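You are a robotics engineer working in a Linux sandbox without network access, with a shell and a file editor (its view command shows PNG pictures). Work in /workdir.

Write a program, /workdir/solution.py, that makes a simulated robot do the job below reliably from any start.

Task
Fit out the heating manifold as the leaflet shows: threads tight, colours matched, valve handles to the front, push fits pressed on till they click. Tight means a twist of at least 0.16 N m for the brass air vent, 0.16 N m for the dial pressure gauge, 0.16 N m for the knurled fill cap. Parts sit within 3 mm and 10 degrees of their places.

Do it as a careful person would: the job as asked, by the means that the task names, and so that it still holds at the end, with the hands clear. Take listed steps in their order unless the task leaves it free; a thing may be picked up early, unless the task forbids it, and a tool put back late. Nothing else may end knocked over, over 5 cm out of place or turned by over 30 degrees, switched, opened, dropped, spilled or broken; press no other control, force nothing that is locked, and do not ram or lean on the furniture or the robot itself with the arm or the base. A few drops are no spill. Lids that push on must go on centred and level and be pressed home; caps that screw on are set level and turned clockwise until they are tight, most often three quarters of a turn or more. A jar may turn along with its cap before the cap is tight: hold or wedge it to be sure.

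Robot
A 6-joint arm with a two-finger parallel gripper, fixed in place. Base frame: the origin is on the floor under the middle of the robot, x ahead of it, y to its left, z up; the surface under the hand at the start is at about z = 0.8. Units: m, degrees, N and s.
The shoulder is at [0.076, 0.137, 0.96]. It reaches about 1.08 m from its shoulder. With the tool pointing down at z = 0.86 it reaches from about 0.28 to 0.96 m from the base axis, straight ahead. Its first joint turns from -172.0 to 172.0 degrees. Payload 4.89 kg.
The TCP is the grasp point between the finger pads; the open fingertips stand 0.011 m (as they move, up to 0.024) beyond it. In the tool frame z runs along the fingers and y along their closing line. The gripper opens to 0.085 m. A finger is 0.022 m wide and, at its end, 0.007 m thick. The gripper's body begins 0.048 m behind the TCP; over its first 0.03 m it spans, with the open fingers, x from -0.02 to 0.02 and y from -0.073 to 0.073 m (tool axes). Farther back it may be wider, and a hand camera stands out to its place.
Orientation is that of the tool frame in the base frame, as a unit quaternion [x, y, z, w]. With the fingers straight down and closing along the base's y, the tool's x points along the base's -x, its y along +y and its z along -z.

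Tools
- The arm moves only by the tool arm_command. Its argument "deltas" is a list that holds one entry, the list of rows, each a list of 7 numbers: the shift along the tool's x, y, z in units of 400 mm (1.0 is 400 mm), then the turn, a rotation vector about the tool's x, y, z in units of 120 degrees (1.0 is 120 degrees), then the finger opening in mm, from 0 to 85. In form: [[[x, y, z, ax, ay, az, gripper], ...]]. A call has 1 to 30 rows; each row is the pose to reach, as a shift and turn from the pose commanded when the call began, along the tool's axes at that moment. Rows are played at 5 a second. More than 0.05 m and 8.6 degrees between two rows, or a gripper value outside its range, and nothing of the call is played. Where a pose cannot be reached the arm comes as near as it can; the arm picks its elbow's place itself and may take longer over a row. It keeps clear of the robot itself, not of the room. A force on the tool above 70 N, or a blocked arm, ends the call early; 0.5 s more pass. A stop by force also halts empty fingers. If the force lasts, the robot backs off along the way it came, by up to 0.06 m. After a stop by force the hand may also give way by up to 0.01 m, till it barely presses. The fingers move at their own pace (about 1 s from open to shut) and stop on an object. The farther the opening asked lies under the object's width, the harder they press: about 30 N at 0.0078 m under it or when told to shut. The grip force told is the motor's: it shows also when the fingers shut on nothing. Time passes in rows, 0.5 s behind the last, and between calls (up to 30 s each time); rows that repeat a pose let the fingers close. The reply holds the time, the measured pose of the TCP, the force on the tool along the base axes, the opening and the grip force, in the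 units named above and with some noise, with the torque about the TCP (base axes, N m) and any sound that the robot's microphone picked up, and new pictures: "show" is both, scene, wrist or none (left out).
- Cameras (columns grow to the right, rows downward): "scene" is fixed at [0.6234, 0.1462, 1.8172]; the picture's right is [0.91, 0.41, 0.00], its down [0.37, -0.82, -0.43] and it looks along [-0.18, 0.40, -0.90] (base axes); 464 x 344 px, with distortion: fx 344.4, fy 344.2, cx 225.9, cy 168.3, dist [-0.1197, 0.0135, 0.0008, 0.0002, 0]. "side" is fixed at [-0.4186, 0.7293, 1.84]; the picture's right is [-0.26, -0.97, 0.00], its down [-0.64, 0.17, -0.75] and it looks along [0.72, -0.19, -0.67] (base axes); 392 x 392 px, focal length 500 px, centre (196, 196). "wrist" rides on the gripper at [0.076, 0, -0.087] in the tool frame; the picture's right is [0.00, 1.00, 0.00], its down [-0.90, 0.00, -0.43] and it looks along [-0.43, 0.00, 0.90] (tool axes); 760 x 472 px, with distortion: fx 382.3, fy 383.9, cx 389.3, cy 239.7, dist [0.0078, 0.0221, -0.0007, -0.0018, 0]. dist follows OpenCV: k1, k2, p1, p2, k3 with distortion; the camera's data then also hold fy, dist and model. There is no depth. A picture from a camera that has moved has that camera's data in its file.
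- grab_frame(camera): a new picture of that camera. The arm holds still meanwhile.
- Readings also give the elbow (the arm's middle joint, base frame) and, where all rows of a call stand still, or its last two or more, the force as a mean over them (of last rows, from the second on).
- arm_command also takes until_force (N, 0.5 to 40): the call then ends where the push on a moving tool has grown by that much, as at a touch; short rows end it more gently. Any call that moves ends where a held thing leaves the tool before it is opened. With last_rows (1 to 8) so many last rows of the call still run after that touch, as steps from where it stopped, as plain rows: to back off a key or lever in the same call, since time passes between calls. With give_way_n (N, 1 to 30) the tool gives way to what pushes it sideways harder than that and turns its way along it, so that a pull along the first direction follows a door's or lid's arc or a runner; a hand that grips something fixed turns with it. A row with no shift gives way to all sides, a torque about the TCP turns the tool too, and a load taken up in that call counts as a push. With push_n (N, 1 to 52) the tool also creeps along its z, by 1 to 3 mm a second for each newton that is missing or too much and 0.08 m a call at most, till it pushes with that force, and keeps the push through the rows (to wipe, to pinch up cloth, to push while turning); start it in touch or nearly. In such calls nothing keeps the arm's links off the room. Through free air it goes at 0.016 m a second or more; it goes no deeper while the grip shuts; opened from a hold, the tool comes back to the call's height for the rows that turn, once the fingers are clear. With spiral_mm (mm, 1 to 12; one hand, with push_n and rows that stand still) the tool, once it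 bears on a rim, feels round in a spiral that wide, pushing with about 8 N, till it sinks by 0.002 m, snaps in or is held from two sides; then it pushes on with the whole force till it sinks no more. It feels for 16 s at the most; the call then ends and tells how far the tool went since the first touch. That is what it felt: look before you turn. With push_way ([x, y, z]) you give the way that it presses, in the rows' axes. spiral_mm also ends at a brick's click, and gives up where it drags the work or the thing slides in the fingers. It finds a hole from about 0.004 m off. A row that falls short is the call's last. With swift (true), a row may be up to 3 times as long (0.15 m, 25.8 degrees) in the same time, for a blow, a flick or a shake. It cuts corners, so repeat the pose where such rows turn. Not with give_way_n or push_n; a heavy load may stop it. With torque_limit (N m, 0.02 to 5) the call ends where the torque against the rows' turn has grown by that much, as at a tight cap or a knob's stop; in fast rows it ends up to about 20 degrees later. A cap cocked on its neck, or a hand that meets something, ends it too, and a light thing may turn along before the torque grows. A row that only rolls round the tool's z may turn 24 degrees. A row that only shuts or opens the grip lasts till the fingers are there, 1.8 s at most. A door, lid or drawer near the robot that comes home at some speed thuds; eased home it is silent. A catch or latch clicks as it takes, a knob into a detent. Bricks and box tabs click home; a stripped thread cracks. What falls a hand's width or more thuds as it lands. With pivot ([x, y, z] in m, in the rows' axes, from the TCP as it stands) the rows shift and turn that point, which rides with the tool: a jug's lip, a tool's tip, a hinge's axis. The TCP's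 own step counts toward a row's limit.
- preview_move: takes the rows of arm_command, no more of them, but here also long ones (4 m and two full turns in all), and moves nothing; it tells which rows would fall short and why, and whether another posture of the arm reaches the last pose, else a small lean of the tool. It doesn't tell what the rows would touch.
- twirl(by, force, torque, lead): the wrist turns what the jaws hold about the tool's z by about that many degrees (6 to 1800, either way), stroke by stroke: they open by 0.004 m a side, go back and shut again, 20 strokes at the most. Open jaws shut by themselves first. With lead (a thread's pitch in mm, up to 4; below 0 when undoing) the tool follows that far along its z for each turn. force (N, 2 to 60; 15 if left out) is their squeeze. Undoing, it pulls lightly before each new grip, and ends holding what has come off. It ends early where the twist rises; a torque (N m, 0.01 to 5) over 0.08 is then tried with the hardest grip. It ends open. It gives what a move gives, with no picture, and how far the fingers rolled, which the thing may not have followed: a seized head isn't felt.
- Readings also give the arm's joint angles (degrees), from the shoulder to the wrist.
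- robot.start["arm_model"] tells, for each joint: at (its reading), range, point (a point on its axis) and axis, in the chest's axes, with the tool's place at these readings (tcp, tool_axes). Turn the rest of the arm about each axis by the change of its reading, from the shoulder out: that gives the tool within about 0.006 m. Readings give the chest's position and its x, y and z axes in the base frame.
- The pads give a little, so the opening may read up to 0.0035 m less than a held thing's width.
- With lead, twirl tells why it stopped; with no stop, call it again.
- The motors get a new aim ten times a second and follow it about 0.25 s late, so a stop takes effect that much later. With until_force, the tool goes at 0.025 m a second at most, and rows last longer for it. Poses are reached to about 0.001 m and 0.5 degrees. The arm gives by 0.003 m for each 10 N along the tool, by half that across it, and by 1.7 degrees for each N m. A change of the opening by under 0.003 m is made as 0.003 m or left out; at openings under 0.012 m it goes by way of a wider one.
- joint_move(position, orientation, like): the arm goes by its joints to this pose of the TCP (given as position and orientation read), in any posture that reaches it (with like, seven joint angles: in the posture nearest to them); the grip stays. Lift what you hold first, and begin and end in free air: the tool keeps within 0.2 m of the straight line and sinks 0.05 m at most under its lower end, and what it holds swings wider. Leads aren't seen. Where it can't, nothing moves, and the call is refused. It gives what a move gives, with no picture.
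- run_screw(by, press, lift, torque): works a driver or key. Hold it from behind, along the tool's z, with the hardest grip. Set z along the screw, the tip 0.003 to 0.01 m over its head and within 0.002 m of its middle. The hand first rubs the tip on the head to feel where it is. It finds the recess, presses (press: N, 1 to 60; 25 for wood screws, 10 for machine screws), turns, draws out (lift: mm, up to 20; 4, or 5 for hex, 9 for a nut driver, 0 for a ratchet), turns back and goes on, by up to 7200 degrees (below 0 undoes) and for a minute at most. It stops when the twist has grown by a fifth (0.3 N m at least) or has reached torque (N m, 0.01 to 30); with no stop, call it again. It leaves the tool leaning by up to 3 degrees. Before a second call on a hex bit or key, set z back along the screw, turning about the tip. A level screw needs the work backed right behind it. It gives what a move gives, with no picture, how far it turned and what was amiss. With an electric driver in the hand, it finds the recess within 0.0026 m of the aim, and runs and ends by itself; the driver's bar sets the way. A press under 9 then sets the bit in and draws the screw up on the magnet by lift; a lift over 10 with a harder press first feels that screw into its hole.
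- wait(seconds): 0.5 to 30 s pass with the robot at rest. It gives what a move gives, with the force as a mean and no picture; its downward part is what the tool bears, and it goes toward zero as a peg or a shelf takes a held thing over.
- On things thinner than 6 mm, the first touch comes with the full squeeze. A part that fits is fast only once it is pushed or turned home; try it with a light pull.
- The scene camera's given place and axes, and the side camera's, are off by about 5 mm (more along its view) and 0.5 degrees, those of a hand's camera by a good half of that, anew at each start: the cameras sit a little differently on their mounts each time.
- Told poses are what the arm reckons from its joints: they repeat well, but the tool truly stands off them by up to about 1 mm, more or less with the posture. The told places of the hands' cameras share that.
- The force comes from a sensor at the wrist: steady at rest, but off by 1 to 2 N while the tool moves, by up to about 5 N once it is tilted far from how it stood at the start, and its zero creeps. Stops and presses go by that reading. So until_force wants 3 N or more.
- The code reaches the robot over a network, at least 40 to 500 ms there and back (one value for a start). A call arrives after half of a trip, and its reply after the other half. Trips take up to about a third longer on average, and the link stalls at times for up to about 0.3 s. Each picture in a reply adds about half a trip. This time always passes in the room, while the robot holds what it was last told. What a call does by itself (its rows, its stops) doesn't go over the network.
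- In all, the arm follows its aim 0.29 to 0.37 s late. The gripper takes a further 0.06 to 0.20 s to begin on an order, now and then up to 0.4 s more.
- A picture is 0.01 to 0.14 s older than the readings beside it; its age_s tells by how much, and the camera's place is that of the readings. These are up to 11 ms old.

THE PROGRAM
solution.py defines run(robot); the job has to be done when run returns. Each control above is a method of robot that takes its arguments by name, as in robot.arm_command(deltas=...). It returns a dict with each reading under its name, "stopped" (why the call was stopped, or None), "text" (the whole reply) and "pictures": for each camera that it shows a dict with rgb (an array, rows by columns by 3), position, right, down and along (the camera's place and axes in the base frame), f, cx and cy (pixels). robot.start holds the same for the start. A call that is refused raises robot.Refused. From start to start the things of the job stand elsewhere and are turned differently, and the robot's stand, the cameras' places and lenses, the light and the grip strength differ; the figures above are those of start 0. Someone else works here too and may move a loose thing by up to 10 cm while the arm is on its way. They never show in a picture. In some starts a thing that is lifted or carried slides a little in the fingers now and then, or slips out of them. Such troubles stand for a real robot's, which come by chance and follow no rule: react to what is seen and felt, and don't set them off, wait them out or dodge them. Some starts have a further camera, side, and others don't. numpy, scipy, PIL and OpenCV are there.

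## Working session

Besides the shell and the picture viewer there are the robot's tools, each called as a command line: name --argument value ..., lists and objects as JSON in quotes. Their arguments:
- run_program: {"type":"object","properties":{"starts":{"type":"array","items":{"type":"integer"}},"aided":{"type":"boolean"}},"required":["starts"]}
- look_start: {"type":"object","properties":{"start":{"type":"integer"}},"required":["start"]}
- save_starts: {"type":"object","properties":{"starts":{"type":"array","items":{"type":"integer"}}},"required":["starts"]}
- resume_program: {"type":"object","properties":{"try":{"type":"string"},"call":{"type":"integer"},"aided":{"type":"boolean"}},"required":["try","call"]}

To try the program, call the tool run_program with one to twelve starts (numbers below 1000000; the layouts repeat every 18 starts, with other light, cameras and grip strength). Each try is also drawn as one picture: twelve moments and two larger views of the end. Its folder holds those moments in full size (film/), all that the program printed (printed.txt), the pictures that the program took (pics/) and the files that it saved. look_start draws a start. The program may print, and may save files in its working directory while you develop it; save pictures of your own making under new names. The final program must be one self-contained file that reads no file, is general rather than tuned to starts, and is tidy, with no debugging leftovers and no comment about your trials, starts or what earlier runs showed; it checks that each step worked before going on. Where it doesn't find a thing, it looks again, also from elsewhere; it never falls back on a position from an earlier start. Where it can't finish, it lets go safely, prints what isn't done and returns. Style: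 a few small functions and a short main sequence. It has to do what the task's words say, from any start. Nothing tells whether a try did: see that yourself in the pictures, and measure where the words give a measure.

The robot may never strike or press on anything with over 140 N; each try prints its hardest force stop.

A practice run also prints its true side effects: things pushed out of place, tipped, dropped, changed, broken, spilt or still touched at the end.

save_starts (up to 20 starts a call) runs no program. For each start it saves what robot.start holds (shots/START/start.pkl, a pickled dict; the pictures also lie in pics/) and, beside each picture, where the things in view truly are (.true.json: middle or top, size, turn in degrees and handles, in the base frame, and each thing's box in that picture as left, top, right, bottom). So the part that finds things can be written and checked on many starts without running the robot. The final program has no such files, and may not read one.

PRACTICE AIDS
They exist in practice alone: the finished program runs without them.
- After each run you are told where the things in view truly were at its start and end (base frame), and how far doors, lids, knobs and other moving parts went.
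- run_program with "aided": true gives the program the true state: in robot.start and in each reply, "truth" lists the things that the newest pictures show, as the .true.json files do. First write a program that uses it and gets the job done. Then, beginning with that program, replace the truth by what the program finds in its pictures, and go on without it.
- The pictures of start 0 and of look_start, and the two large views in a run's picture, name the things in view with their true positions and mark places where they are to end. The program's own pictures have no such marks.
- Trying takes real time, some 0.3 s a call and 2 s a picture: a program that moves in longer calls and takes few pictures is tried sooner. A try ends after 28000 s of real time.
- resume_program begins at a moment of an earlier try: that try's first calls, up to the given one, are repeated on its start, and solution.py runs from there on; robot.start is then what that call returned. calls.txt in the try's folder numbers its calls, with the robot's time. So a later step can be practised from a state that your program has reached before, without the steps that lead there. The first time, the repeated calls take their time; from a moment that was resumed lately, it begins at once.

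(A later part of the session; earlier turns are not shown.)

View /workdir/v/a.png

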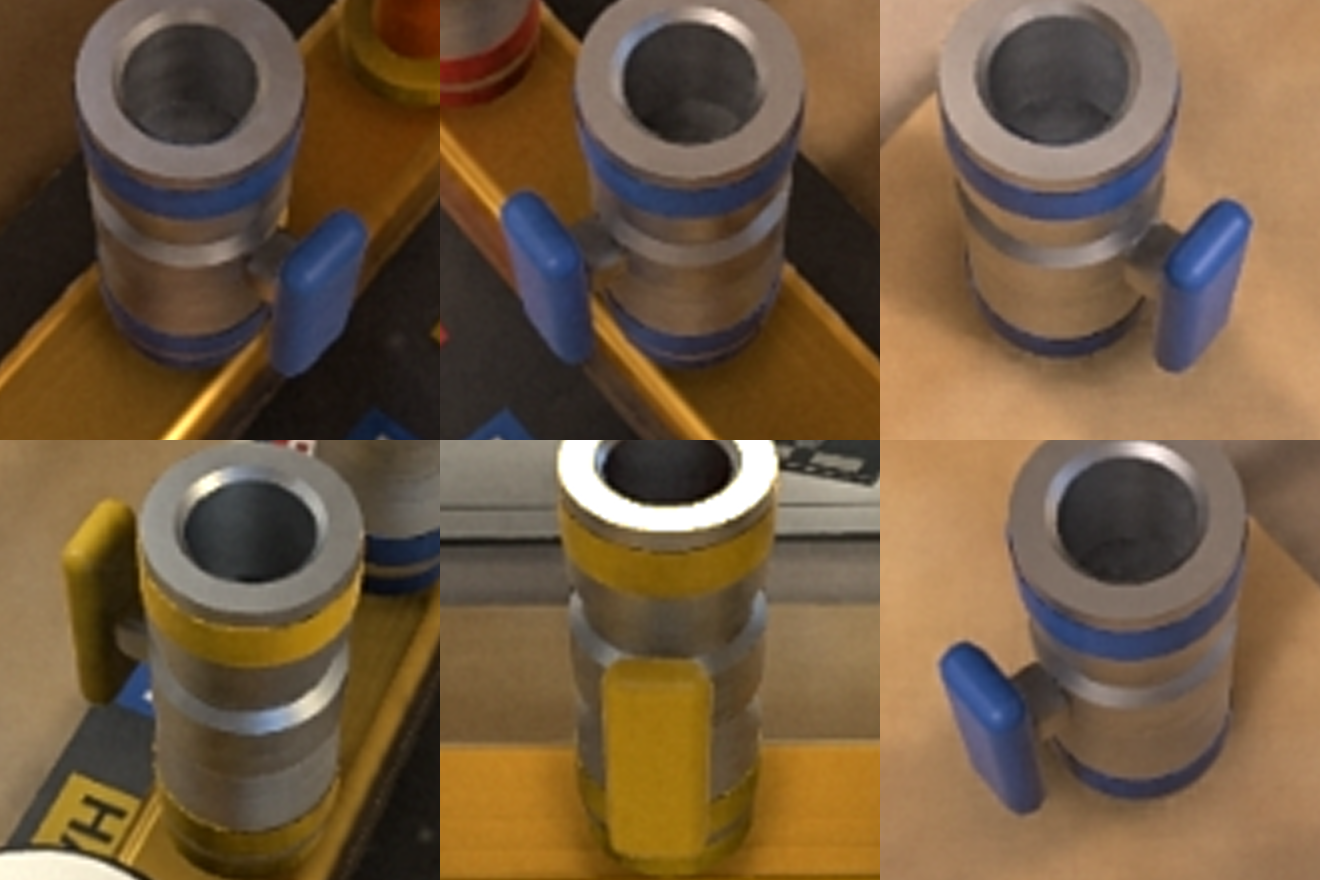

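```bash
cd /workdir; ls; wc -l dev/src/*; cat dev/build.sh; cat dev/src/00_head* dev/src/10_arm* dev/src/20_view*
```

```text
dev
pics
runs
shots
solution.py
start0
v
  104 dev/src/00_head.py
   60 dev/src/10_arm.py
  135 dev/src/20_view.py
   88 dev/src/30_manifold.py
  119 dev/src/40_parts.py
  128 dev/src/45_find.py
   62 dev/src/50_cloud.py
  141 dev/src/60_motion.py
   62 dev/src/70_plan.py
  435 dev/src/80_job.py
 1334 total
#!/bin/bash
# build.sh [extra file]: concatenates src into solution.py (and lib.py for offline tests)
cd /workdir; cat dev/src/*.py > dev/lib.py; cat dev/src/*.py $1 > solution.py
"""Fit out a heating manifold: screw in vent, gauge and fill cap, then press on valves, tails and caps.

Poses are 4 x 4 matrices in the base frame, often stacked. The manifold's frame lies on its base plate, x along the
ports and y away from the labels. A part's frame lies in the middle of its foot, z along its axis.
"""
from dataclasses import dataclass
from functools import cached_property

import cv2
import numpy as np
from scipy.optimize import least_squares
from scipy.spatial import cKDTree
from scipy.spatial.transform import Rotation

MM = 0.001
X, Y, Z = np.eye(3)


class Trouble(Exception):
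    """A step did not work out."""


# ---------------------------------------------------------------- geometry

def norm(v):
    return np.linalg.norm(v, axis=-1)


def unit(v):
    return v / np.maximum(norm(v), 1e-12)[..., None]


def dot(a, b):
    return (a * b).sum(-1)


def wrapped(degrees):
    return (degrees + 180) % 360 - 180


def angle(a, b):
    return np.degrees(np.arccos(np.clip(dot(unit(a), unit(b)), -1, 1)))


def frame(origin, x=X, z=Z):
    """The pose at origin with this z axis and its x axis as near to x as can be."""
    origin, x, z = np.broadcast_arrays(origin, x, unit(z))
    y = unit(np.cross(z, x))
    pose = np.zeros(origin.shape[:-1] + (4, 4))
    pose[..., :3, :] = np.stack([np.cross(y, z), y, z, origin], -1)
    pose[..., 3, 3] = 1
    return pose


def shift(vector):
    return frame(np.asarray(vector, float))


def turn(axis, degrees):
    return step(np.concatenate(np.broadcast_arrays(0 * X, np.radians(degrees)[..., None] * axis), -1))


def step(six):
    """The pose for a shift and a rotation vector."""
    pose = shift(six[..., :3])
    pose[..., :3, :3] = Rotation.from_rotvec(six[..., 3:].reshape(-1, 3)).as_matrix().reshape(six.shape[:-1] + (3, 3))
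    return pose


def step_between(a, b):
    between = np.linalg.inv(a) @ b
    return np.r_[between[:3, 3], Rotation.from_matrix(between[:3, :3]).as_rotvec()]


def place(pose, points):
    return points @ np.swapaxes(pose[..., :3, :3], -1, -2) + pose[..., None, :3, 3]


def local(pose, points):
    return (points - pose[..., None, :3, 3]) @ pose[..., :3, :3]


def origin(pose):
    return pose[..., :3, 3]


def axis(pose, index=2):
    return pose[..., :3, index]


def heading(pose):
    return np.degrees(np.arctan2(pose[..., 1, 0], pose[..., 0, 0]))


def grid(*ranges):
    return np.stack(np.meshgrid(*ranges, indexing="ij"), -1).reshape(-1, len(ranges)).astype(float)


def around(count):
    """Unit vectors all round the z axis."""
    return axis(turn(Z, np.arange(count) * 360 / count), 0)


DOWN = frame(0 * X, Y * -1, -Z)  # fingers down, camera on the front side


# ---------------------------------------------------------------- the arm's shape

UPPER_ARM, FOREARM, SIDE_STEP, WRIST, HAND = 0.425, 0.392, 0.134, 0.100, 0.242
JOINT_LIMITS = np.array([[-165, -90, 14, -60, 22, -168], [165, 105, 150, 250, 158, 168]])


def joints_for(base, tool):
    """The joint angles for tool poses, elbow up; NaN where a pose is out of comfortable reach."""
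    wrist = origin(tool) - HAND * axis(tool) - base
    with np.errstate(invalid="ignore"):
        pan = np.arctan2(wrist[..., 1], wrist[..., 0]) - np.arcsin(SIDE_STEP / norm(wrist[..., :2]))
        ahead = np.stack([np.cos(pan), np.sin(pan), 0 * pan], -1)
        side = np.cross(Z, ahead)
        link = unit(np.cross(axis(tool), side))
        out, up = dot(wrist - WRIST * link, ahead), (wrist - WRIST * link)[..., 2]
        elbow = np.arccos((out ** 2 + up ** 2 - UPPER_ARM ** 2 - FOREARM ** 2) / (2 * UPPER_ARM * FOREARM))
        lift = np.arctan2(out, up) - np.arctan2(FOREARM * np.sin(elbow), UPPER_ARM + FOREARM * np.cos(elbow))
        pitch = lift + elbow + np.arctan2(link[..., 2], dot(link, ahead))
        swing = np.arccos(np.clip(dot(axis(tool), side), -1, 1))
        roll = np.arctan2(dot(link, axis(tool, 1)), -dot(link, axis(tool, 0)))
    joints = np.degrees(np.stack([pan, lift, elbow, pitch, swing, roll], -1))
    within = ((joints >= JOINT_LIMITS[0]) & (joints <= JOINT_LIMITS[1])).all(-1)
    return np.where(within[..., None], joints, np.nan)


def links_at(base, joints):
    """The poses of the elbow, the two wrist joints and the tool."""
    pan, lift, elbow, pitch, swing, roll = np.moveaxis(joints, -1, 0)
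    at_elbow = shift(base) @ turn(Z, pan) @ turn(Y, lift) @ shift(UPPER_ARM * Z) @ turn(Y, elbow)
    at_pitch = at_elbow @ shift(FOREARM * Z) @ turn(Y, -pitch)
    at_swing = at_pitch @ shift(WRIST * X + SIDE_STEP * Y) @ turn(X, 90 - swing)
    return at_elbow, at_pitch, at_swing, at_swing @ turn(Y, 180) @ shift(HAND * Z) @ turn(Z, roll)


def tip_length(opening):
    """How far the fingertips stand beyond the TCP."""
    return np.sqrt(0.0572 ** 2 - (opening / 2 - 0.0049) ** 2) - 0.0325


def hand_balls(opening):
    """Balls (x, y, z, radius) in the tool frame that fill fingers, gripper and camera."""
    finger = [(x, 3.7, -z, 4.2) for x in (-7.5, 0, 7.5) for z in (3.7, 10, 17, 24, 31)]
    finger += [(x, y, -z, 7.5) for x in (-7, 7) for y, z in ((8, 34), (16, 43), (26, 51), (8, 47))]
    finger = np.array(finger) * MM + [0, opening / 2, tip_length(opening), 0]
    knuckle = np.array([(x, y + k * opening / MM, z, 13) for x in (-7, 7)
                        for y, k, z in ((30, 0.36, -45), (42, 0.22, -60), (45, 0.12, -78), (12, 0.3, -55))]) * MM
    body = [(0, 0, z, 41) for z in (-100, -125, -150, -180, -210)]
    camera = [(50, 0, -125, 22), (80, 0, -108, 30)]
    half = np.vstack([finger, knuckle])
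    return np.vstack([half, half * [1, -1, 1, 1], np.array(body + camera) * MM])


def arm_balls(base, joints, balls):
    """The centres and radii of the given balls on the tool and of balls along wrist and forearm."""
    at_elbow, at_pitch, at_swing, tool = links_at(base, joints)
    centres = [place(tool, balls[:, :3]), place(at_elbow, np.outer([0.1, 0.17, 0.24, 0.31], Z)),
               place(at_pitch, np.outer([-0.02, 0.04, 0.09, 0.134], Y)), place(at_swing, np.outer([-0.05, 0], X))]
    return np.concatenate(centres, -2), np.r_[balls[:, 3], np.full(10, 0.058)]


# ---------------------------------------------------------------- pictures

CONTRAST = np.float32([1, 2, 1.5])  # how much a step in each of the three tones counts
MOUNT_SPREAD = np.repeat([3 * MM, 0.006], 3)
COLOURS = ("red", "blue", "yellow")
MATERIALS = {  # how common; mean and spread of the tones, counted from the kit board's; how redness goes with warmth
    "board": (3, (0, 0, 0), (0.22, 0.017, 0.06), 0.46),
    "table": (3, (0.16, -0.08, -0.185), (0.18, 0.011, 0.027), 0.68),
    "brass": (1, (-0.63, 0.14, 0.7), (0.3, 0.035, 0.19), 0.29),
    "copper": (1, (-0.83, 0.46, 0.41), (0.21, 0.07, 0.2), 0.5),
    "steel": (1, (-0.35, -0.095, -0.21), (0.32, 0.04, 0.12), 0.54),
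    "white": (1, (0.27, -0.13, -0.217), (0.24, 0.013, 0.036), 0.65),
    "black": (1, (-1.15, -0.09, -0.2), (0.35, 0.033, 0.1), 0.51),
    "red": (1, (-0.98, 0.8, 0), (0.24, 0.14, 0.085), 0.17),
    "blue": (1, (-0.82, -0.41, -0.7), (0.2, 0.05, 0.11), 1.0),
    "yellow": (1, (-0.62, 0.085, 1.0), (0.28, 0.034, 0.35), 0.05),
    "any": (3, (-0.5, 0.05, 0), (0.8, 0.25, 0.5), 0.4)}


class View:
    """A picture with its camera. mount corrects the told camera pose; the hand's balls mark what the hand hides."""

    def __init__(self, picture, mount=np.eye(4), balance=0.0, tool=None, opening=0.0):
        self.told = frame(np.array(picture["position"]), np.array(picture["right"]), np.array(picture["along"]))
        self.focal = np.array([picture["f"], picture.get("fy", picture["f"])])
        self.centre = np.array([picture["cx"], picture["cy"]])
        self.lens = picture.get("dist", np.zeros(5))
        self.camera, self.tool, self.opening = self.told @ mount, tool, opening
        self.rgb = picture["rgb"]
        self.tones = tones(self.rgb, 0.7) - np.float32(balance)
        self.free = np.zeros(self.rgb.shape[:2], np.uint8)
        self.free[3:-3, 3:-3] = 1
        if tool is not None:
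            balls = hand_balls(opening)
            centres = place(tool, balls[:, :3])
            for pixel, depth, radius in zip(self.project(centres), local(self.camera, centres)[:, 2], balls[:, 3]):
                if depth > 0.04:
                    cv2.circle(self.free, np.int32(pixel).tolist(), int(self.focal[0] * radius / depth), 0, -1)

    @cached_property
    def likeness(self):
        """For each material and pixel: by how much the pixel's tones speak for that material, as 40 times a logarithm."""
        odds, shares = [], np.float32([material[0] for material in MATERIALS.values()])
        for _, mean, spread, slope in MATERIALS.values():
            off = (self.tones - np.float32(mean)) @ np.float32([[1, 0, 0], [0, 1, 0], [0, -slope, 1]] / np.array(spread))
            odds.append((1 + off ** 2 @ np.full(3, 0.1, np.float32)) ** -6.5 / float(np.prod(spread)))
        odds[-1] = np.tensordot(shares / shares.sum(), odds, 1)
        likeness = np.int8(np.log(np.clip(odds / odds[-1], 0.14, 20)) * 40)
        for index, name in enumerate(MATERIALS):
            if name in COLOURS:
                likeness[index] = cv2.dilate(np.int16(likeness[index]), np.ones((3, 3)))
            if name == "steel":
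                likeness[index] = np.maximum(likeness[index], -25)
        return likeness

    def evidence(self, pixels, materials):
        """The likeness at the pixels to the materials with these numbers, and whether the pixels show the room."""
        column, row = np.moveaxis(np.int32(pixels + 0.5).clip(0, np.subtract(self.free.shape[::-1], 1)), -1, 0)
        return self.likeness[materials, row, column] / np.float32(40), self.free[row, column]

    def project(self, points):
        return self.pixels((points - origin(self.camera)) @ self.camera[:3, :3])

    def pixels(self, seen):
        """Where points in the camera's frame show in the picture."""
        x, y = np.moveaxis(np.clip(seen[..., :2] / np.maximum(seen[..., 2:], 1e-6), -1.5, 1.5), -1, 0)
        k1, k2, p1, p2, k3 = self.lens
        r = x * x + y * y
        gain = 1 + r * (k1 + r * (k2 + r * k3)) + 2 * p1 * y + 2 * p2 * x
        return np.stack([x * gain + p2 * r, y * gain + p1 * r], -1) * self.focal + self.centre


def sample(image, pixels):
    """The image's values at pixel positions of any shape; zero outside."""
    flat = np.float32(pixels).reshape(-1, 2)
    rows = np.pad(flat, ((0, 1024 - len(flat) % 1024), (0, 0))).reshape(-1, 1024, 2)
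    values = cv2.remap(image, rows, None, cv2.INTER_LINEAR)
    return values.reshape(-1, *image.shape[2:])[:len(flat)].reshape(pixels.shape[:-1] + image.shape[2:])


def tones(rgb, blur):
    """Brightness, redness and warmth on a logarithmic scale, so that shade changes only the first."""
    r, g, b = np.moveaxis(np.log(cv2.GaussianBlur(np.float32(rgb), (0, 0), blur) + 8), -1, 0)
    return np.stack([(r + g + b) / 3, r - g, g - b], -1)


def edges_near(view, points, tangents, reach):
    """For points of an outline: the edge pixels next to them, the outline's normals there and the edges' strength."""
    pixels = view.project(points)
    along = unit(view.project(points + tangents * 1e-4) - pixels)
    across, offsets = along[:, ::-1] * [1, -1], np.arange(-reach - 0.8, reach + 0.81, 0.2)
    line = pixels[:, None] + across[:, None] * offsets[:, None]
    profile = sum(sample(view.tones, line + k * along[:, None]) for k in (-1, 0, 1)) / 3
    strength, offsets = norm((profile[:, 8:] - profile[:, :-8]) * CONTRAST), offsets[4:-4]
    peaks = (strength >= np.roll(strength, 1, 1)) & (strength >= np.roll(strength, -1, 1))
    peaks[:, [0, -1]] = False
    best = np.argmax(peaks * np.sqrt(strength) * np.exp(-(offsets / reach) ** 2), 1)
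    edges = pixels + across * offsets[best, None]
    askew = norm((sample(view.tones, edges + 0.8 * along) - sample(view.tones, edges - 0.8 * along)) * CONTRAST)
    return edges, across, ((peaks * strength)[np.arange(len(best)), best] - 1.5 * askew) * sample(view.free, pixels)


def fit(views, outline, pose, pivot, spread, reaches, mount=None):
    """Moves a model until its outline lies on the edges in the views; with mount, corrects the camera's mount too.

    spread says how far the model may shift along and turn about the axes of pivot (m, radians). Returns the pose,
    the mount and the share of the outline that lies on edges.
    """
    start, held = np.eye(4) if mount is None else mount, np.linalg.inv(pivot) @ pose
    spread = np.r_[spread, np.zeros(6) if mount is None else MOUNT_SPREAD] + 1e-9
    change, nudges = np.zeros(12), np.vstack([np.zeros(12), 1e-5 * np.eye(12)])
    for reach in reaches:
        trials = change + nudges
        poses, remounts = pivot @ step(trials[:, :6]) @ held, step(-change[6:]) @ step(trials[:, 6:])
        slopes, misses, weights, shown = [], [], [], 0
        for view in views:
            if mount is not None:
                view.camera = view.told @ start @ step(change[6:])
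            points, tangents = outline(local(poses[0], origin(view.camera)[None])[0])
            shown += sample(view.free, view.project(place(poses[0], points))).sum()
            edge, across, strength = edges_near(view, place(poses[0], points), tangents @ poses[0, :3, :3].T, reach)
            miss = dot(view.pixels(local(view.camera @ remounts, place(poses, points))) - edge, across)
            slopes.append((miss[1:] - miss[0]).T / 1e-5 * spread)
            misses.append(miss[0])
            weights.append(np.clip((strength - 0.01) / 0.08, 0, 1))
        slopes, misses, weights = map(np.concatenate, (slopes, misses, weights))
        move = np.zeros(12)
        for _ in range(4):
            trust = weights / (1 + ((misses + slopes @ move) / max(0.5, reach / 4)) ** 2) ** 2 / max(1, reach / 2) ** 2
            move = -np.linalg.solve(slopes.T * trust @ slopes + np.eye(12), slopes.T * trust @ misses + change / spread)
        change = change + move * spread
    support = (weights * (abs(misses + slopes @ move) < 0.8)).sum() / max(shown, 20)
    return pivot @ step(change[:6]) @ held, start @ step(change[6:]), support
```

```bash
cd /workdir; cat dev/src/30_* dev/src/40_* dev/src/45_*
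```

```text
# ---------------------------------------------------------------- the manifold

TABLE, BOARD = -15.5 * MM, -6.5 * MM  # heights in the manifold's frame
PORTS = (np.arange(6) - 2.5) * 58 * MM
LABEL_Y, LABEL_HALF = -36 * MM, np.array([20, 9]) * MM
LABEL_COLOURS = [(125, 118, 108)] + [(135, 55, 50), (60, 80, 115), (120, 90, 20)] + [(125, 118, 108)] * 2
PLATE_COLOUR = (45, 43, 42)
BOSS, STUB = np.array([(62.9, 12), (62.9, 6.8)]) * MM, np.array([(76, 7.5), (56.9, 12.3)]) * MM  # (height, radius)
RIMS = [BOSS, STUB, STUB, STUB, BOSS, np.array([(67.5, 5.8)]) * MM]


def label_strip(pixel):
    """The row of labels as it looks from above."""
    x, y = np.meshgrid(np.arange(-0.174, 0.1741, pixel), np.arange(-0.012, 0.0121, pixel))
    strip = np.full(x.shape + (3,), PLATE_COLOUR, np.float32)
    for port, colour in zip(PORTS, LABEL_COLOURS):
        strip[(abs(x - port) < LABEL_HALF[0]) & (abs(y) < LABEL_HALF[1])] = colour
    return tones(strip, 0.7)


def match_labels(view, middle, reach, yaws, pixel):
    """The best match of the label strip within reach of middle: its score and the manifold's pose."""
    strip, steps = label_strip(pixel) * CONTRAST, np.arange(-reach - 0.18, reach + 0.18, pixel)
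    picture = tones(view.rgb, 1.1) * CONTRAST
    flat = np.stack(np.broadcast_arrays(steps, steps[abs(steps) < reach + 0.02, None], 0), -1)
    best = (-1, None)
    for yaw in yaws:
        plane = shift(middle) @ turn(Z, yaw)
        scores = cv2.matchTemplate(sample(picture, view.project(place(plane, flat))), strip, cv2.TM_CCOEFF_NORMED)
        _, score, _, (column, row) = cv2.minMaxLoc(scores)
        if score > best[0]:
            found = flat[row + len(strip) // 2, column + strip.shape[1] // 2]
            best = (score, plane @ shift(found - LABEL_Y * Y))
    return best


def spot_manifold(view, height):
    """Searches a whole picture for the manifold: the score and its pose."""
    eye, along = origin(view.camera), axis(view.camera)
    middle = eye + along * (height - eye[2]) / min(along[2], -0.3)
    score, pose = match_labels(view, middle, 0.5, np.arange(0, 360, 4.0), 4 * MM)
    return match_labels(view, origin(pose @ shift(LABEL_Y * Y)), 0.02, heading(pose) + np.arange(-4, 4.1, 0.5), 2 * MM)


def manifold_outline(eye):
    """Points and tangents on the labels' borders and on the rims of the ports."""
    x, y = np.linspace(-0.85, 0.85, 8), np.linspace(-0.7, 0.7, 4)
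    border = np.vstack([grid(x, [-1, 1], [0]), grid([-1, 1], y, [0])]) * [*LABEL_HALF, 0] + LABEL_Y * Y
    sides = np.repeat([X, Y], [16, 8], 0)
    points, tangents = [], []
    for port, rims in zip(PORTS, RIMS):
        hidden = border[:, 1] + (eye[1] - border[:, 1]) * 0.05 / eye[2] > -0.017
        points.append(border[~hidden] + port * X)
        tangents.append(sides[~hidden])
        for height, radius in rims:
            points.append(around(20) * radius + [port, 0, height])
            tangents.append(np.cross(Z, around(20)))
    return np.vstack(points), np.vstack(tangents)


def calibrate(views, rough):
    """The manifold's pose and the correction of the hand camera's mount, from views at different angles."""
    ends, spread = grid(PORTS[[0, 5]], [LABEL_Y], [0]), np.array([0.02, 0.02, 0.01, 1e-9, 1e-9, 0.05])
    matches = [match_labels(view, origin(rough @ shift(LABEL_Y * Y)), 0.035, heading(rough) + np.arange(-2, 2.1, 0.5),
                            1.5 * MM) for view in views]
    seen = [(view, view.project(place(pose, ends))) for view, (score, pose) in zip(views, matches) if score > 0.62]
    if len(seen) < 4:
        raise Trouble("the manifold's labels were not seen well enough")

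    def misses(change):
        points, mount = place(rough @ step(change[:6] * spread), ends), step(change[6:] * MOUNT_SPREAD)
        return np.r_[np.ravel([view.pixels(local(view.told @ mount, points)) - at for view, at in seen]), change]

    change = least_squares(misses, np.zeros(12), loss="soft_l1").x
    pose = rough @ step(change[:6] * spread)
    return fit(views, manifold_outline, pose, pose, spread, [4, 3, 3, 2, 2], step(change[6:] * MOUNT_SPREAD))[:2]


def manifold_skin():
    """Points on the manifold's body, ports and base plate."""
    along = np.arange(-0.178, 0.18, 0.004)
    points = [grid(along, np.linspace(-0.016, 0.016, 9), [0.0525]), grid(along, [-0.016, 0.016], [0.025, 0.035, 0.045]),
              grid(along, np.linspace(-0.05, 0.05, 21), [0])]
    for port, rims in zip(PORTS, RIMS):
        points += [around(16) * radius + [port, 0, height] for height, radius in rims]
    return np.vstack(points)


# ---------------------------------------------------------------- the parts

class Shape:
    """A turned part. Its profile runs from foot to top: height and radius in mm, and the material that follows.

    telling names the materials to search for, hold the heights between which the fingers may take it, and sure
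    the quality from which a fit is believed. A valve's handle is a box, given by its middle and half its size.
    """

    def __init__(self, profile, telling, hold, sure, handle=None, sunk=-1.0):
        self.profile, self.handle, self.sunk = np.array([row[:2] for row in profile]) * MM, handle, sunk
        self.length, self.radius = self.profile.max(0)
        self.middle, self.hold, self.sure = self.length / 2 * Z, np.array(hold) * MM, sure
        spots = []
        for start, end, row in zip(self.profile, self.profile[1:], profile):
            count = int(norm(end - start) / 0.0025) + 1
            spots += [(*start + (end - start) * (k + 0.5) / count, *unit(end - start), norm(end - start) / count, row[2])
                      for k in range(count)]
        *columns, materials = zip(*spots)
        self.spots = np.array(columns)  # height, radius, slope along z and outward, length
        height, radius, rise, spread, length = self.spots
        area = np.cumsum(radius * length)
        picks = np.searchsorted(area, np.linspace(0, area[-1], 242)[1:-1])
        outward = axis(turn(Z, np.arange(len(picks)) * 137.5), 0)
        self.skin = outward * radius[picks, None] + np.outer(height[picks], Z)
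        self.normals = outward * rise[picks, None] - np.outer(spread[picks], Z)
        materials = np.array(materials)[picks].tolist()
        if handle is not None:
            faces = np.repeat([X, -X, Y, -Y], 12, 0)
            across = np.tile(grid([0], [0], np.linspace(-0.9, 0.9, 12)), (4, 1))
            self.skin = np.vstack([self.skin, handle[0] + handle[1] * (faces + across)])
            self.normals, materials = np.vstack([self.normals, faces]), materials + [telling[0]] * len(faces)
        self.materials = np.array([list(MATERIALS).index(name) for name in materials])
        self.telling = [list(MATERIALS).index(name) for name in telling]
        self.patches = np.float32([np.equal(materials, name) for name in sorted(set(materials) - {"any"})]).T

    def contains(self, points, margin):
        """Whether points lie in the part when that is made so much thicker."""
        height, radii = points[..., 2], self.profile[1:-1]
        inside = norm(points[..., :2]) < np.interp(height, *radii.T) + margin
        inside &= abs(height - self.length / 2) < self.length / 2 + margin
        if self.handle is not None:
            inside |= (abs(points - self.handle[0]) < self.handle[1] + margin).all(-1)
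        return inside

    def outline(self, eye, whole=False):
        """Points and tangents on the rims and the silhouette that show from the eye."""
        rims = self.profile[1:-1]
        points = [(around(24) * rims[:, 1, None, None] + Z * rims[:, 0, None, None]).reshape(-1, 3)]
        tangents = [np.tile(np.cross(Z, around(24)), (len(rims), 1))]
        height, radius, rise, spread, _ = self.spots[:, self.spots[2] > 0.3]
        cosine = (radius + spread / rise * (eye[2] - height)) / max(norm(eye[:2]), 1e-6)
        for side in (1, -1):
            bearing = np.arctan2(eye[1], eye[0]) + side * np.arccos(np.clip(cosine, -1, 1))
            outward = np.stack([np.cos(bearing), np.sin(bearing), 0 * bearing], -1)
            points.append((outward * radius[:, None] + np.outer(height, Z))[abs(cosine) < 1])
            tangents.append((outward * spread[:, None] + np.outer(rise, Z))[abs(cosine) < 1])
        if self.handle is not None:
            for index, count in ((1, 3), (2, 10)):
                ranges = [np.linspace(-0.7, 0.7, count) if k == index else (-1, 1) for k in range(3)]
                points.append(self.handle[0] + self.handle[1] * grid(*ranges))
                tangents.append(np.tile(np.eye(3)[index], (4 * count, 1)))
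        points, tangents = np.vstack(points), np.vstack(tangents)
        rays = points + unit(eye - points) * np.array([1, 2, 4, 7, 11, 16, 23, 32])[:, None, None] * MM
        shown = ~self.contains(rays, -0.15 * MM).any(0) & ((points[:, 2] > self.sunk) | whole)
        return points[shown], tangents[shown]


def valve(colour):
    return Shape([(0, 0, "any"), (0, 8.3, "steel"), (0, 12.7, "steel"), (3, 13.2, colour), (10, 13.2, "steel"),
                  (23, 11.3, "steel"), (24.5, 13, "steel"), (35.5, 13, "steel"), (37, 11.3, "steel"),
                  (50, 13.2, colour), (57, 13.2, "steel"), (60, 12.7, "steel"), (60, 8.3, "any"), (60, 0, "")],
                 [colour, "steel"], (0, 60), 0.85, np.array([[22.7, 0, 30], [2.3, 5.7, 15.7]]) * MM)


def tail(colour):
    return Shape([(0, 0, "any"), (0, 7.5, "any"), (35, 7.5, colour), (65, 7.5, "copper"), (90, 7.5, "copper"),
                  (90, 6.4, "any"), (90, 0, "")], [colour, "copper"], (50, 90), 1.1, sunk=0.037)


VENT = Shape([(0, 0, "brass"), (0, 5.8, "brass"), (10, 5.8, "brass"), (10, 10.3, "brass"), (18, 10.3, "brass"),
              (22, 15.8, "brass"), (55, 15.8, "brass"), (59.5, 4.7, "black"), (67, 4.7, "black"), (67, 0, "")],
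             ["brass"], (22, 55), 0.85)
GAUGE = Shape([(0, 0, "brass"), (0, 5.8, "brass"), (10, 5.8, "brass"), (10, 9.3, "brass"), (24, 9.3, "black"),
               (24, 21.8, "black"), (43, 21.8, "black"), (44, 20.4, "white"), (44, 0, "")],
              ["black", "white"], (24, 43), 0.72)
FILL_CAP = Shape([(0, 0, "black"), (0, 5.5, "brass"), (0, 13.2, "brass"), (15, 13.2, "brass"), (17, 11.3, "brass"),
                  (17, 0, "")], ["brass"], (1, 15), 1.15)
CAP = Shape([(0, 0, "any"), (0, 8.3, "white"), (0, 11.8, "white"), (2, 12.4, "any"), (5.5, 12.4, "white"),
             (22.5, 12.4, "white"), (26, 9.7, "white"), (26, 0, "")], ["white"], (2, 23), 1.33)


@dataclass(eq=False)
class Part:
    """One part of the job. Its foot meets the port at the height entry, slips in to ready and is home at seat."""
    name: str
    shape: Shape
    port: int
    entry: float
    ready: float
    seat: float
    threaded: bool = False
    pose: np.ndarray = None
    in_port: bool = False
    fast: bool = False
    done: bool = False


def leaflet():
    """The parts in the order of the leaflet's steps."""
    colours = list(enumerate(["red", "blue", "yellow"], 1))
    return ([Part("air vent", VENT, 0, 0.0629, 0.0585, 0.0535, True),
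             Part("pressure gauge", GAUGE, 4, 0.0629, 0.0585, 0.0535, True),
             Part("fill cap", FILL_CAP, 5, 0.0675, 0.0615, 0.0565, True)]
            + [Part(f"{colour} valve", valve(colour), port, 0.076, 0.064, 0.0575) for port, colour in colours]
            + [Part(f"{colour} tail", tail(colour), port, 0.1175, 0.0985, 0.0975) for port, colour in colours]
            + [Part(f"cap on the {colour} tail", CAP, port, 0.1875, 0.169, 0.1675) for port, colour in colours])


# ---------------------------------------------------------------- finding parts

RANDOM = np.random.default_rng(0)
UPRIGHT = turn(Z, np.zeros(5))


def toppled(shape):
    """The other stances that the part may rest in: lying, leaning and, if it is squat, upside down."""
    stances = np.concatenate([turn(around(16), 90), turn(around(8), 55), turn(around(6), 27), turn(X[None], 180)])
    return stances if shape.length < 3 * shape.radius else stances[:-1]


def board_tone(views, bench):
    points = place(bench, grid(np.linspace(-0.32, 0.32, 33), np.linspace(-0.17, -0.07, 11), [BOARD]))
    pixels = [view.project(points) for view in views]
    return np.median(np.vstack([sample(view.tones, at)[sample(view.free, at) > 0]
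                                for view, at in zip(views, pixels)]), 0)


def floor_under(bench, points, margin=0.0):
    """The height of the manifold's plate, the board or the table under the points."""
    x, y, _ = np.moveaxis(local(bench, points), -1, 0)
    on_plate = (abs(x) < 0.175 + margin) & (abs(y) < 0.05 + margin)
    on_board = (abs(x) < 0.33 + margin) & (abs(y + 0.035) < 0.14 + margin)
    return origin(bench)[2] + np.where(on_plate, 0, np.where(on_board, BOARD, TABLE))


def in_manifold(bench, points):
    at = local(bench, points)
    return (abs(at[..., 0]) < 0.18) & (abs(at[..., 1]) < 0.02)


def colour_score(views, shape, poses):
    """How well the colours in the views suit the part at each pose: its own on it, and others just round it."""
    sizes = shape.patches.sum(0)
    sums = np.zeros((4,) + poses.shape[:-2] + sizes.shape)
    for index, view in enumerate(views):
        some, seen = slice(index % 2, None, 2), np.linalg.inv(view.camera) @ poses
        points, normals = place(seen, shape.skin[some]), shape.normals[some] @ np.swapaxes(seen[..., :3, :3], -1, -2)
        facing = -dot(unit(points), normals)
        front, rim = (facing > 0.25) * facing, abs(facing) < 0.25
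        likeness, free = view.evidence(view.pixels(points + normals * rim[..., None] * 0.003), shape.materials[some])
        sums += np.stack([front * free * likeness, front * (0.3 + 0.7 * free),
                          rim * free * np.maximum(likeness, 0), rim * free]) @ shape.patches[some]
    on, off = sums[::2] / (sums[1::2] + 0.01 * len(views) * sizes)
    return (on - 0.6 * off) @ (sizes ** 0.5 / (sizes ** 0.5).sum())


def bare_share(views, shape, pose):
    """The share of the part's surroundings in the views that is bare board or table."""
    points, normals, bare, shown = place(pose, shape.skin), shape.normals @ pose[:3, :3].T, 0, 1
    for view in views:
        rim = abs(dot(unit(points - origin(view.camera)), normals)) < 0.25
        likeness, free = view.evidence(view.project(points[rim] + 0.003 * normals[rim]), np.array([[0], [1]]))
        bare, shown = bare + (free * (likeness.max(0) > 0)).sum(), shown + free.sum()
    return bare / shown


def ring_contrast(views, pose):
    """How much darker a cap is at the grey ring by its foot than just above and below it, which tells its ends apart."""
    outward, contrasts = around(36), [0.0]
    rings = place(pose, outward * CAP.radius + np.array([1, 3.7, 9])[:, None, None] * MM * Z)
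    for view in views:
        pixels = view.project(rings)
        below, ring, above = sample(view.tones, pixels)[..., 0]
        shown = dot(unit(origin(view.camera) - rings[1]), outward @ pose[:3, :3].T) * sample(view.free, pixels[1]) > 0.2
        contrasts += np.clip(np.minimum(above, below + 0.15) - ring, -0.1, 0.3)[shown].tolist()
    return np.mean(contrasts)


def seeds(views, bench, shape, count):
    """The places on the bench where the part's telling colours stand out most."""
    flat = grid(np.arange(-0.55, 0.55, 0.004), np.arange(-0.45, 0.3, 0.004), [0]).reshape(275, -1, 3)
    found, size = [], np.sqrt(shape.radius * shape.length / 2) / 0.008
    for height in BOARD + np.array([shape.radius, shape.length * 0.6]):
        points, total, seen = place(bench, flat + height * Z), 0, 1.0
        for view in views:
            likeness, free = view.evidence(view.project(points), np.array(shape.telling)[:, None, None])
            total, seen = total + free * np.maximum([likeness[0], likeness.max(0)], -0.5), seen + free
        means = np.where(in_manifold(bench, points), -0.5, total / seen)
        contrast = sum(cv2.GaussianBlur(mean, (0, 0), size) - cv2.GaussianBlur(mean, (0, 0), 3 * size) for mean in means)
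        peaks = (contrast == cv2.dilate(contrast, np.ones((7, 7)))) & (contrast > 0)
        found += zip(contrast[peaks], points[peaks])
    places = []
    for _, point in sorted(found, key=lambda peak: -peak[0]):
        if all(norm((point - other)[:2]) > 0.02 for other in places):
            places.append(point)
    return places[:count]


def guesses_near(views, bench, shape, seed, stances):
    """For each stance the part's best pose near the seed, by colour alone, best first. The best of many are varied."""
    count, sway = 40 if shape.handle is None else 160, 0.1 * (stances is not UPRIGHT)
    scatter = RANDOM.normal(0, 0.3 * shape.length, (len(stances), count, 3)) * RANDOM.random((count, 1)) ** 0.5
    middles = shift(seed + scatter) @ stances[:, None] @ turn(Z, RANDOM.uniform(0, 360, count))
    for spread in (1, 0.8, 0.6, 0.4, 0.3, 0.2, 0):
        poses = middles @ shift(-shape.middle)
        skin = place(poses, shape.skin[::2])
        poses[..., 2, 3] += (floor_under(bench, skin, -0.003) - skin[..., 2]).max(-1)
        scores = colour_score(views, shape, poses) - 5 * in_manifold(bench, skin).mean(-1)
        best = np.take_along_axis(poses, np.argsort(-scores)[:, :2, None, None], 1)
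        changes = RANDOM.normal(0, spread, (len(stances), 2, 10, 6)) * [0.005, 0.005, 0.005, sway, sway, 0.6]
        changes[:, :, 0] = 0
        middles = (best[:, :, None] @ shift(shape.middle) @ step(changes)).reshape(len(stances), -1, 4, 4)
    scores = scores.max(1)
    return scores.max(), best[np.argsort(-scores)[:6], 0]


def settle(views, shape, guesses, reaches=(4, 3, 2, 2)):
    """Fits the part's outline to the views from each guess. Returns the best fit's quality and pose."""
    spread, results = [0.005, 0.005, 0.005, 0.15, 0.15, 0 if shape.handle is None else 0.3], []
    for guess in guesses:
        pose, _, support = fit(views, shape.outline, guess, guess @ shift(shape.middle), spread, reaches)
        quality = support + 0.3 * colour_score(views, shape, pose) + 0.5 * bare_share(views, shape, pose)
        results.append((quality + (1.5 * ring_contrast(views, pose) if shape is CAP else 0), pose))
    return max(results, key=lambda result: result[0])


def best_views(views, point, count=6):
    """The nearest views that show the point."""
    showing = [view for view in views if sample(view.free, view.project(point))]
    return sorted(showing, key=lambda view: norm(origin(view.camera) - point))[:count]


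def middle_of(shape, pose):
    return origin(pose @ shift(shape.middle))
```

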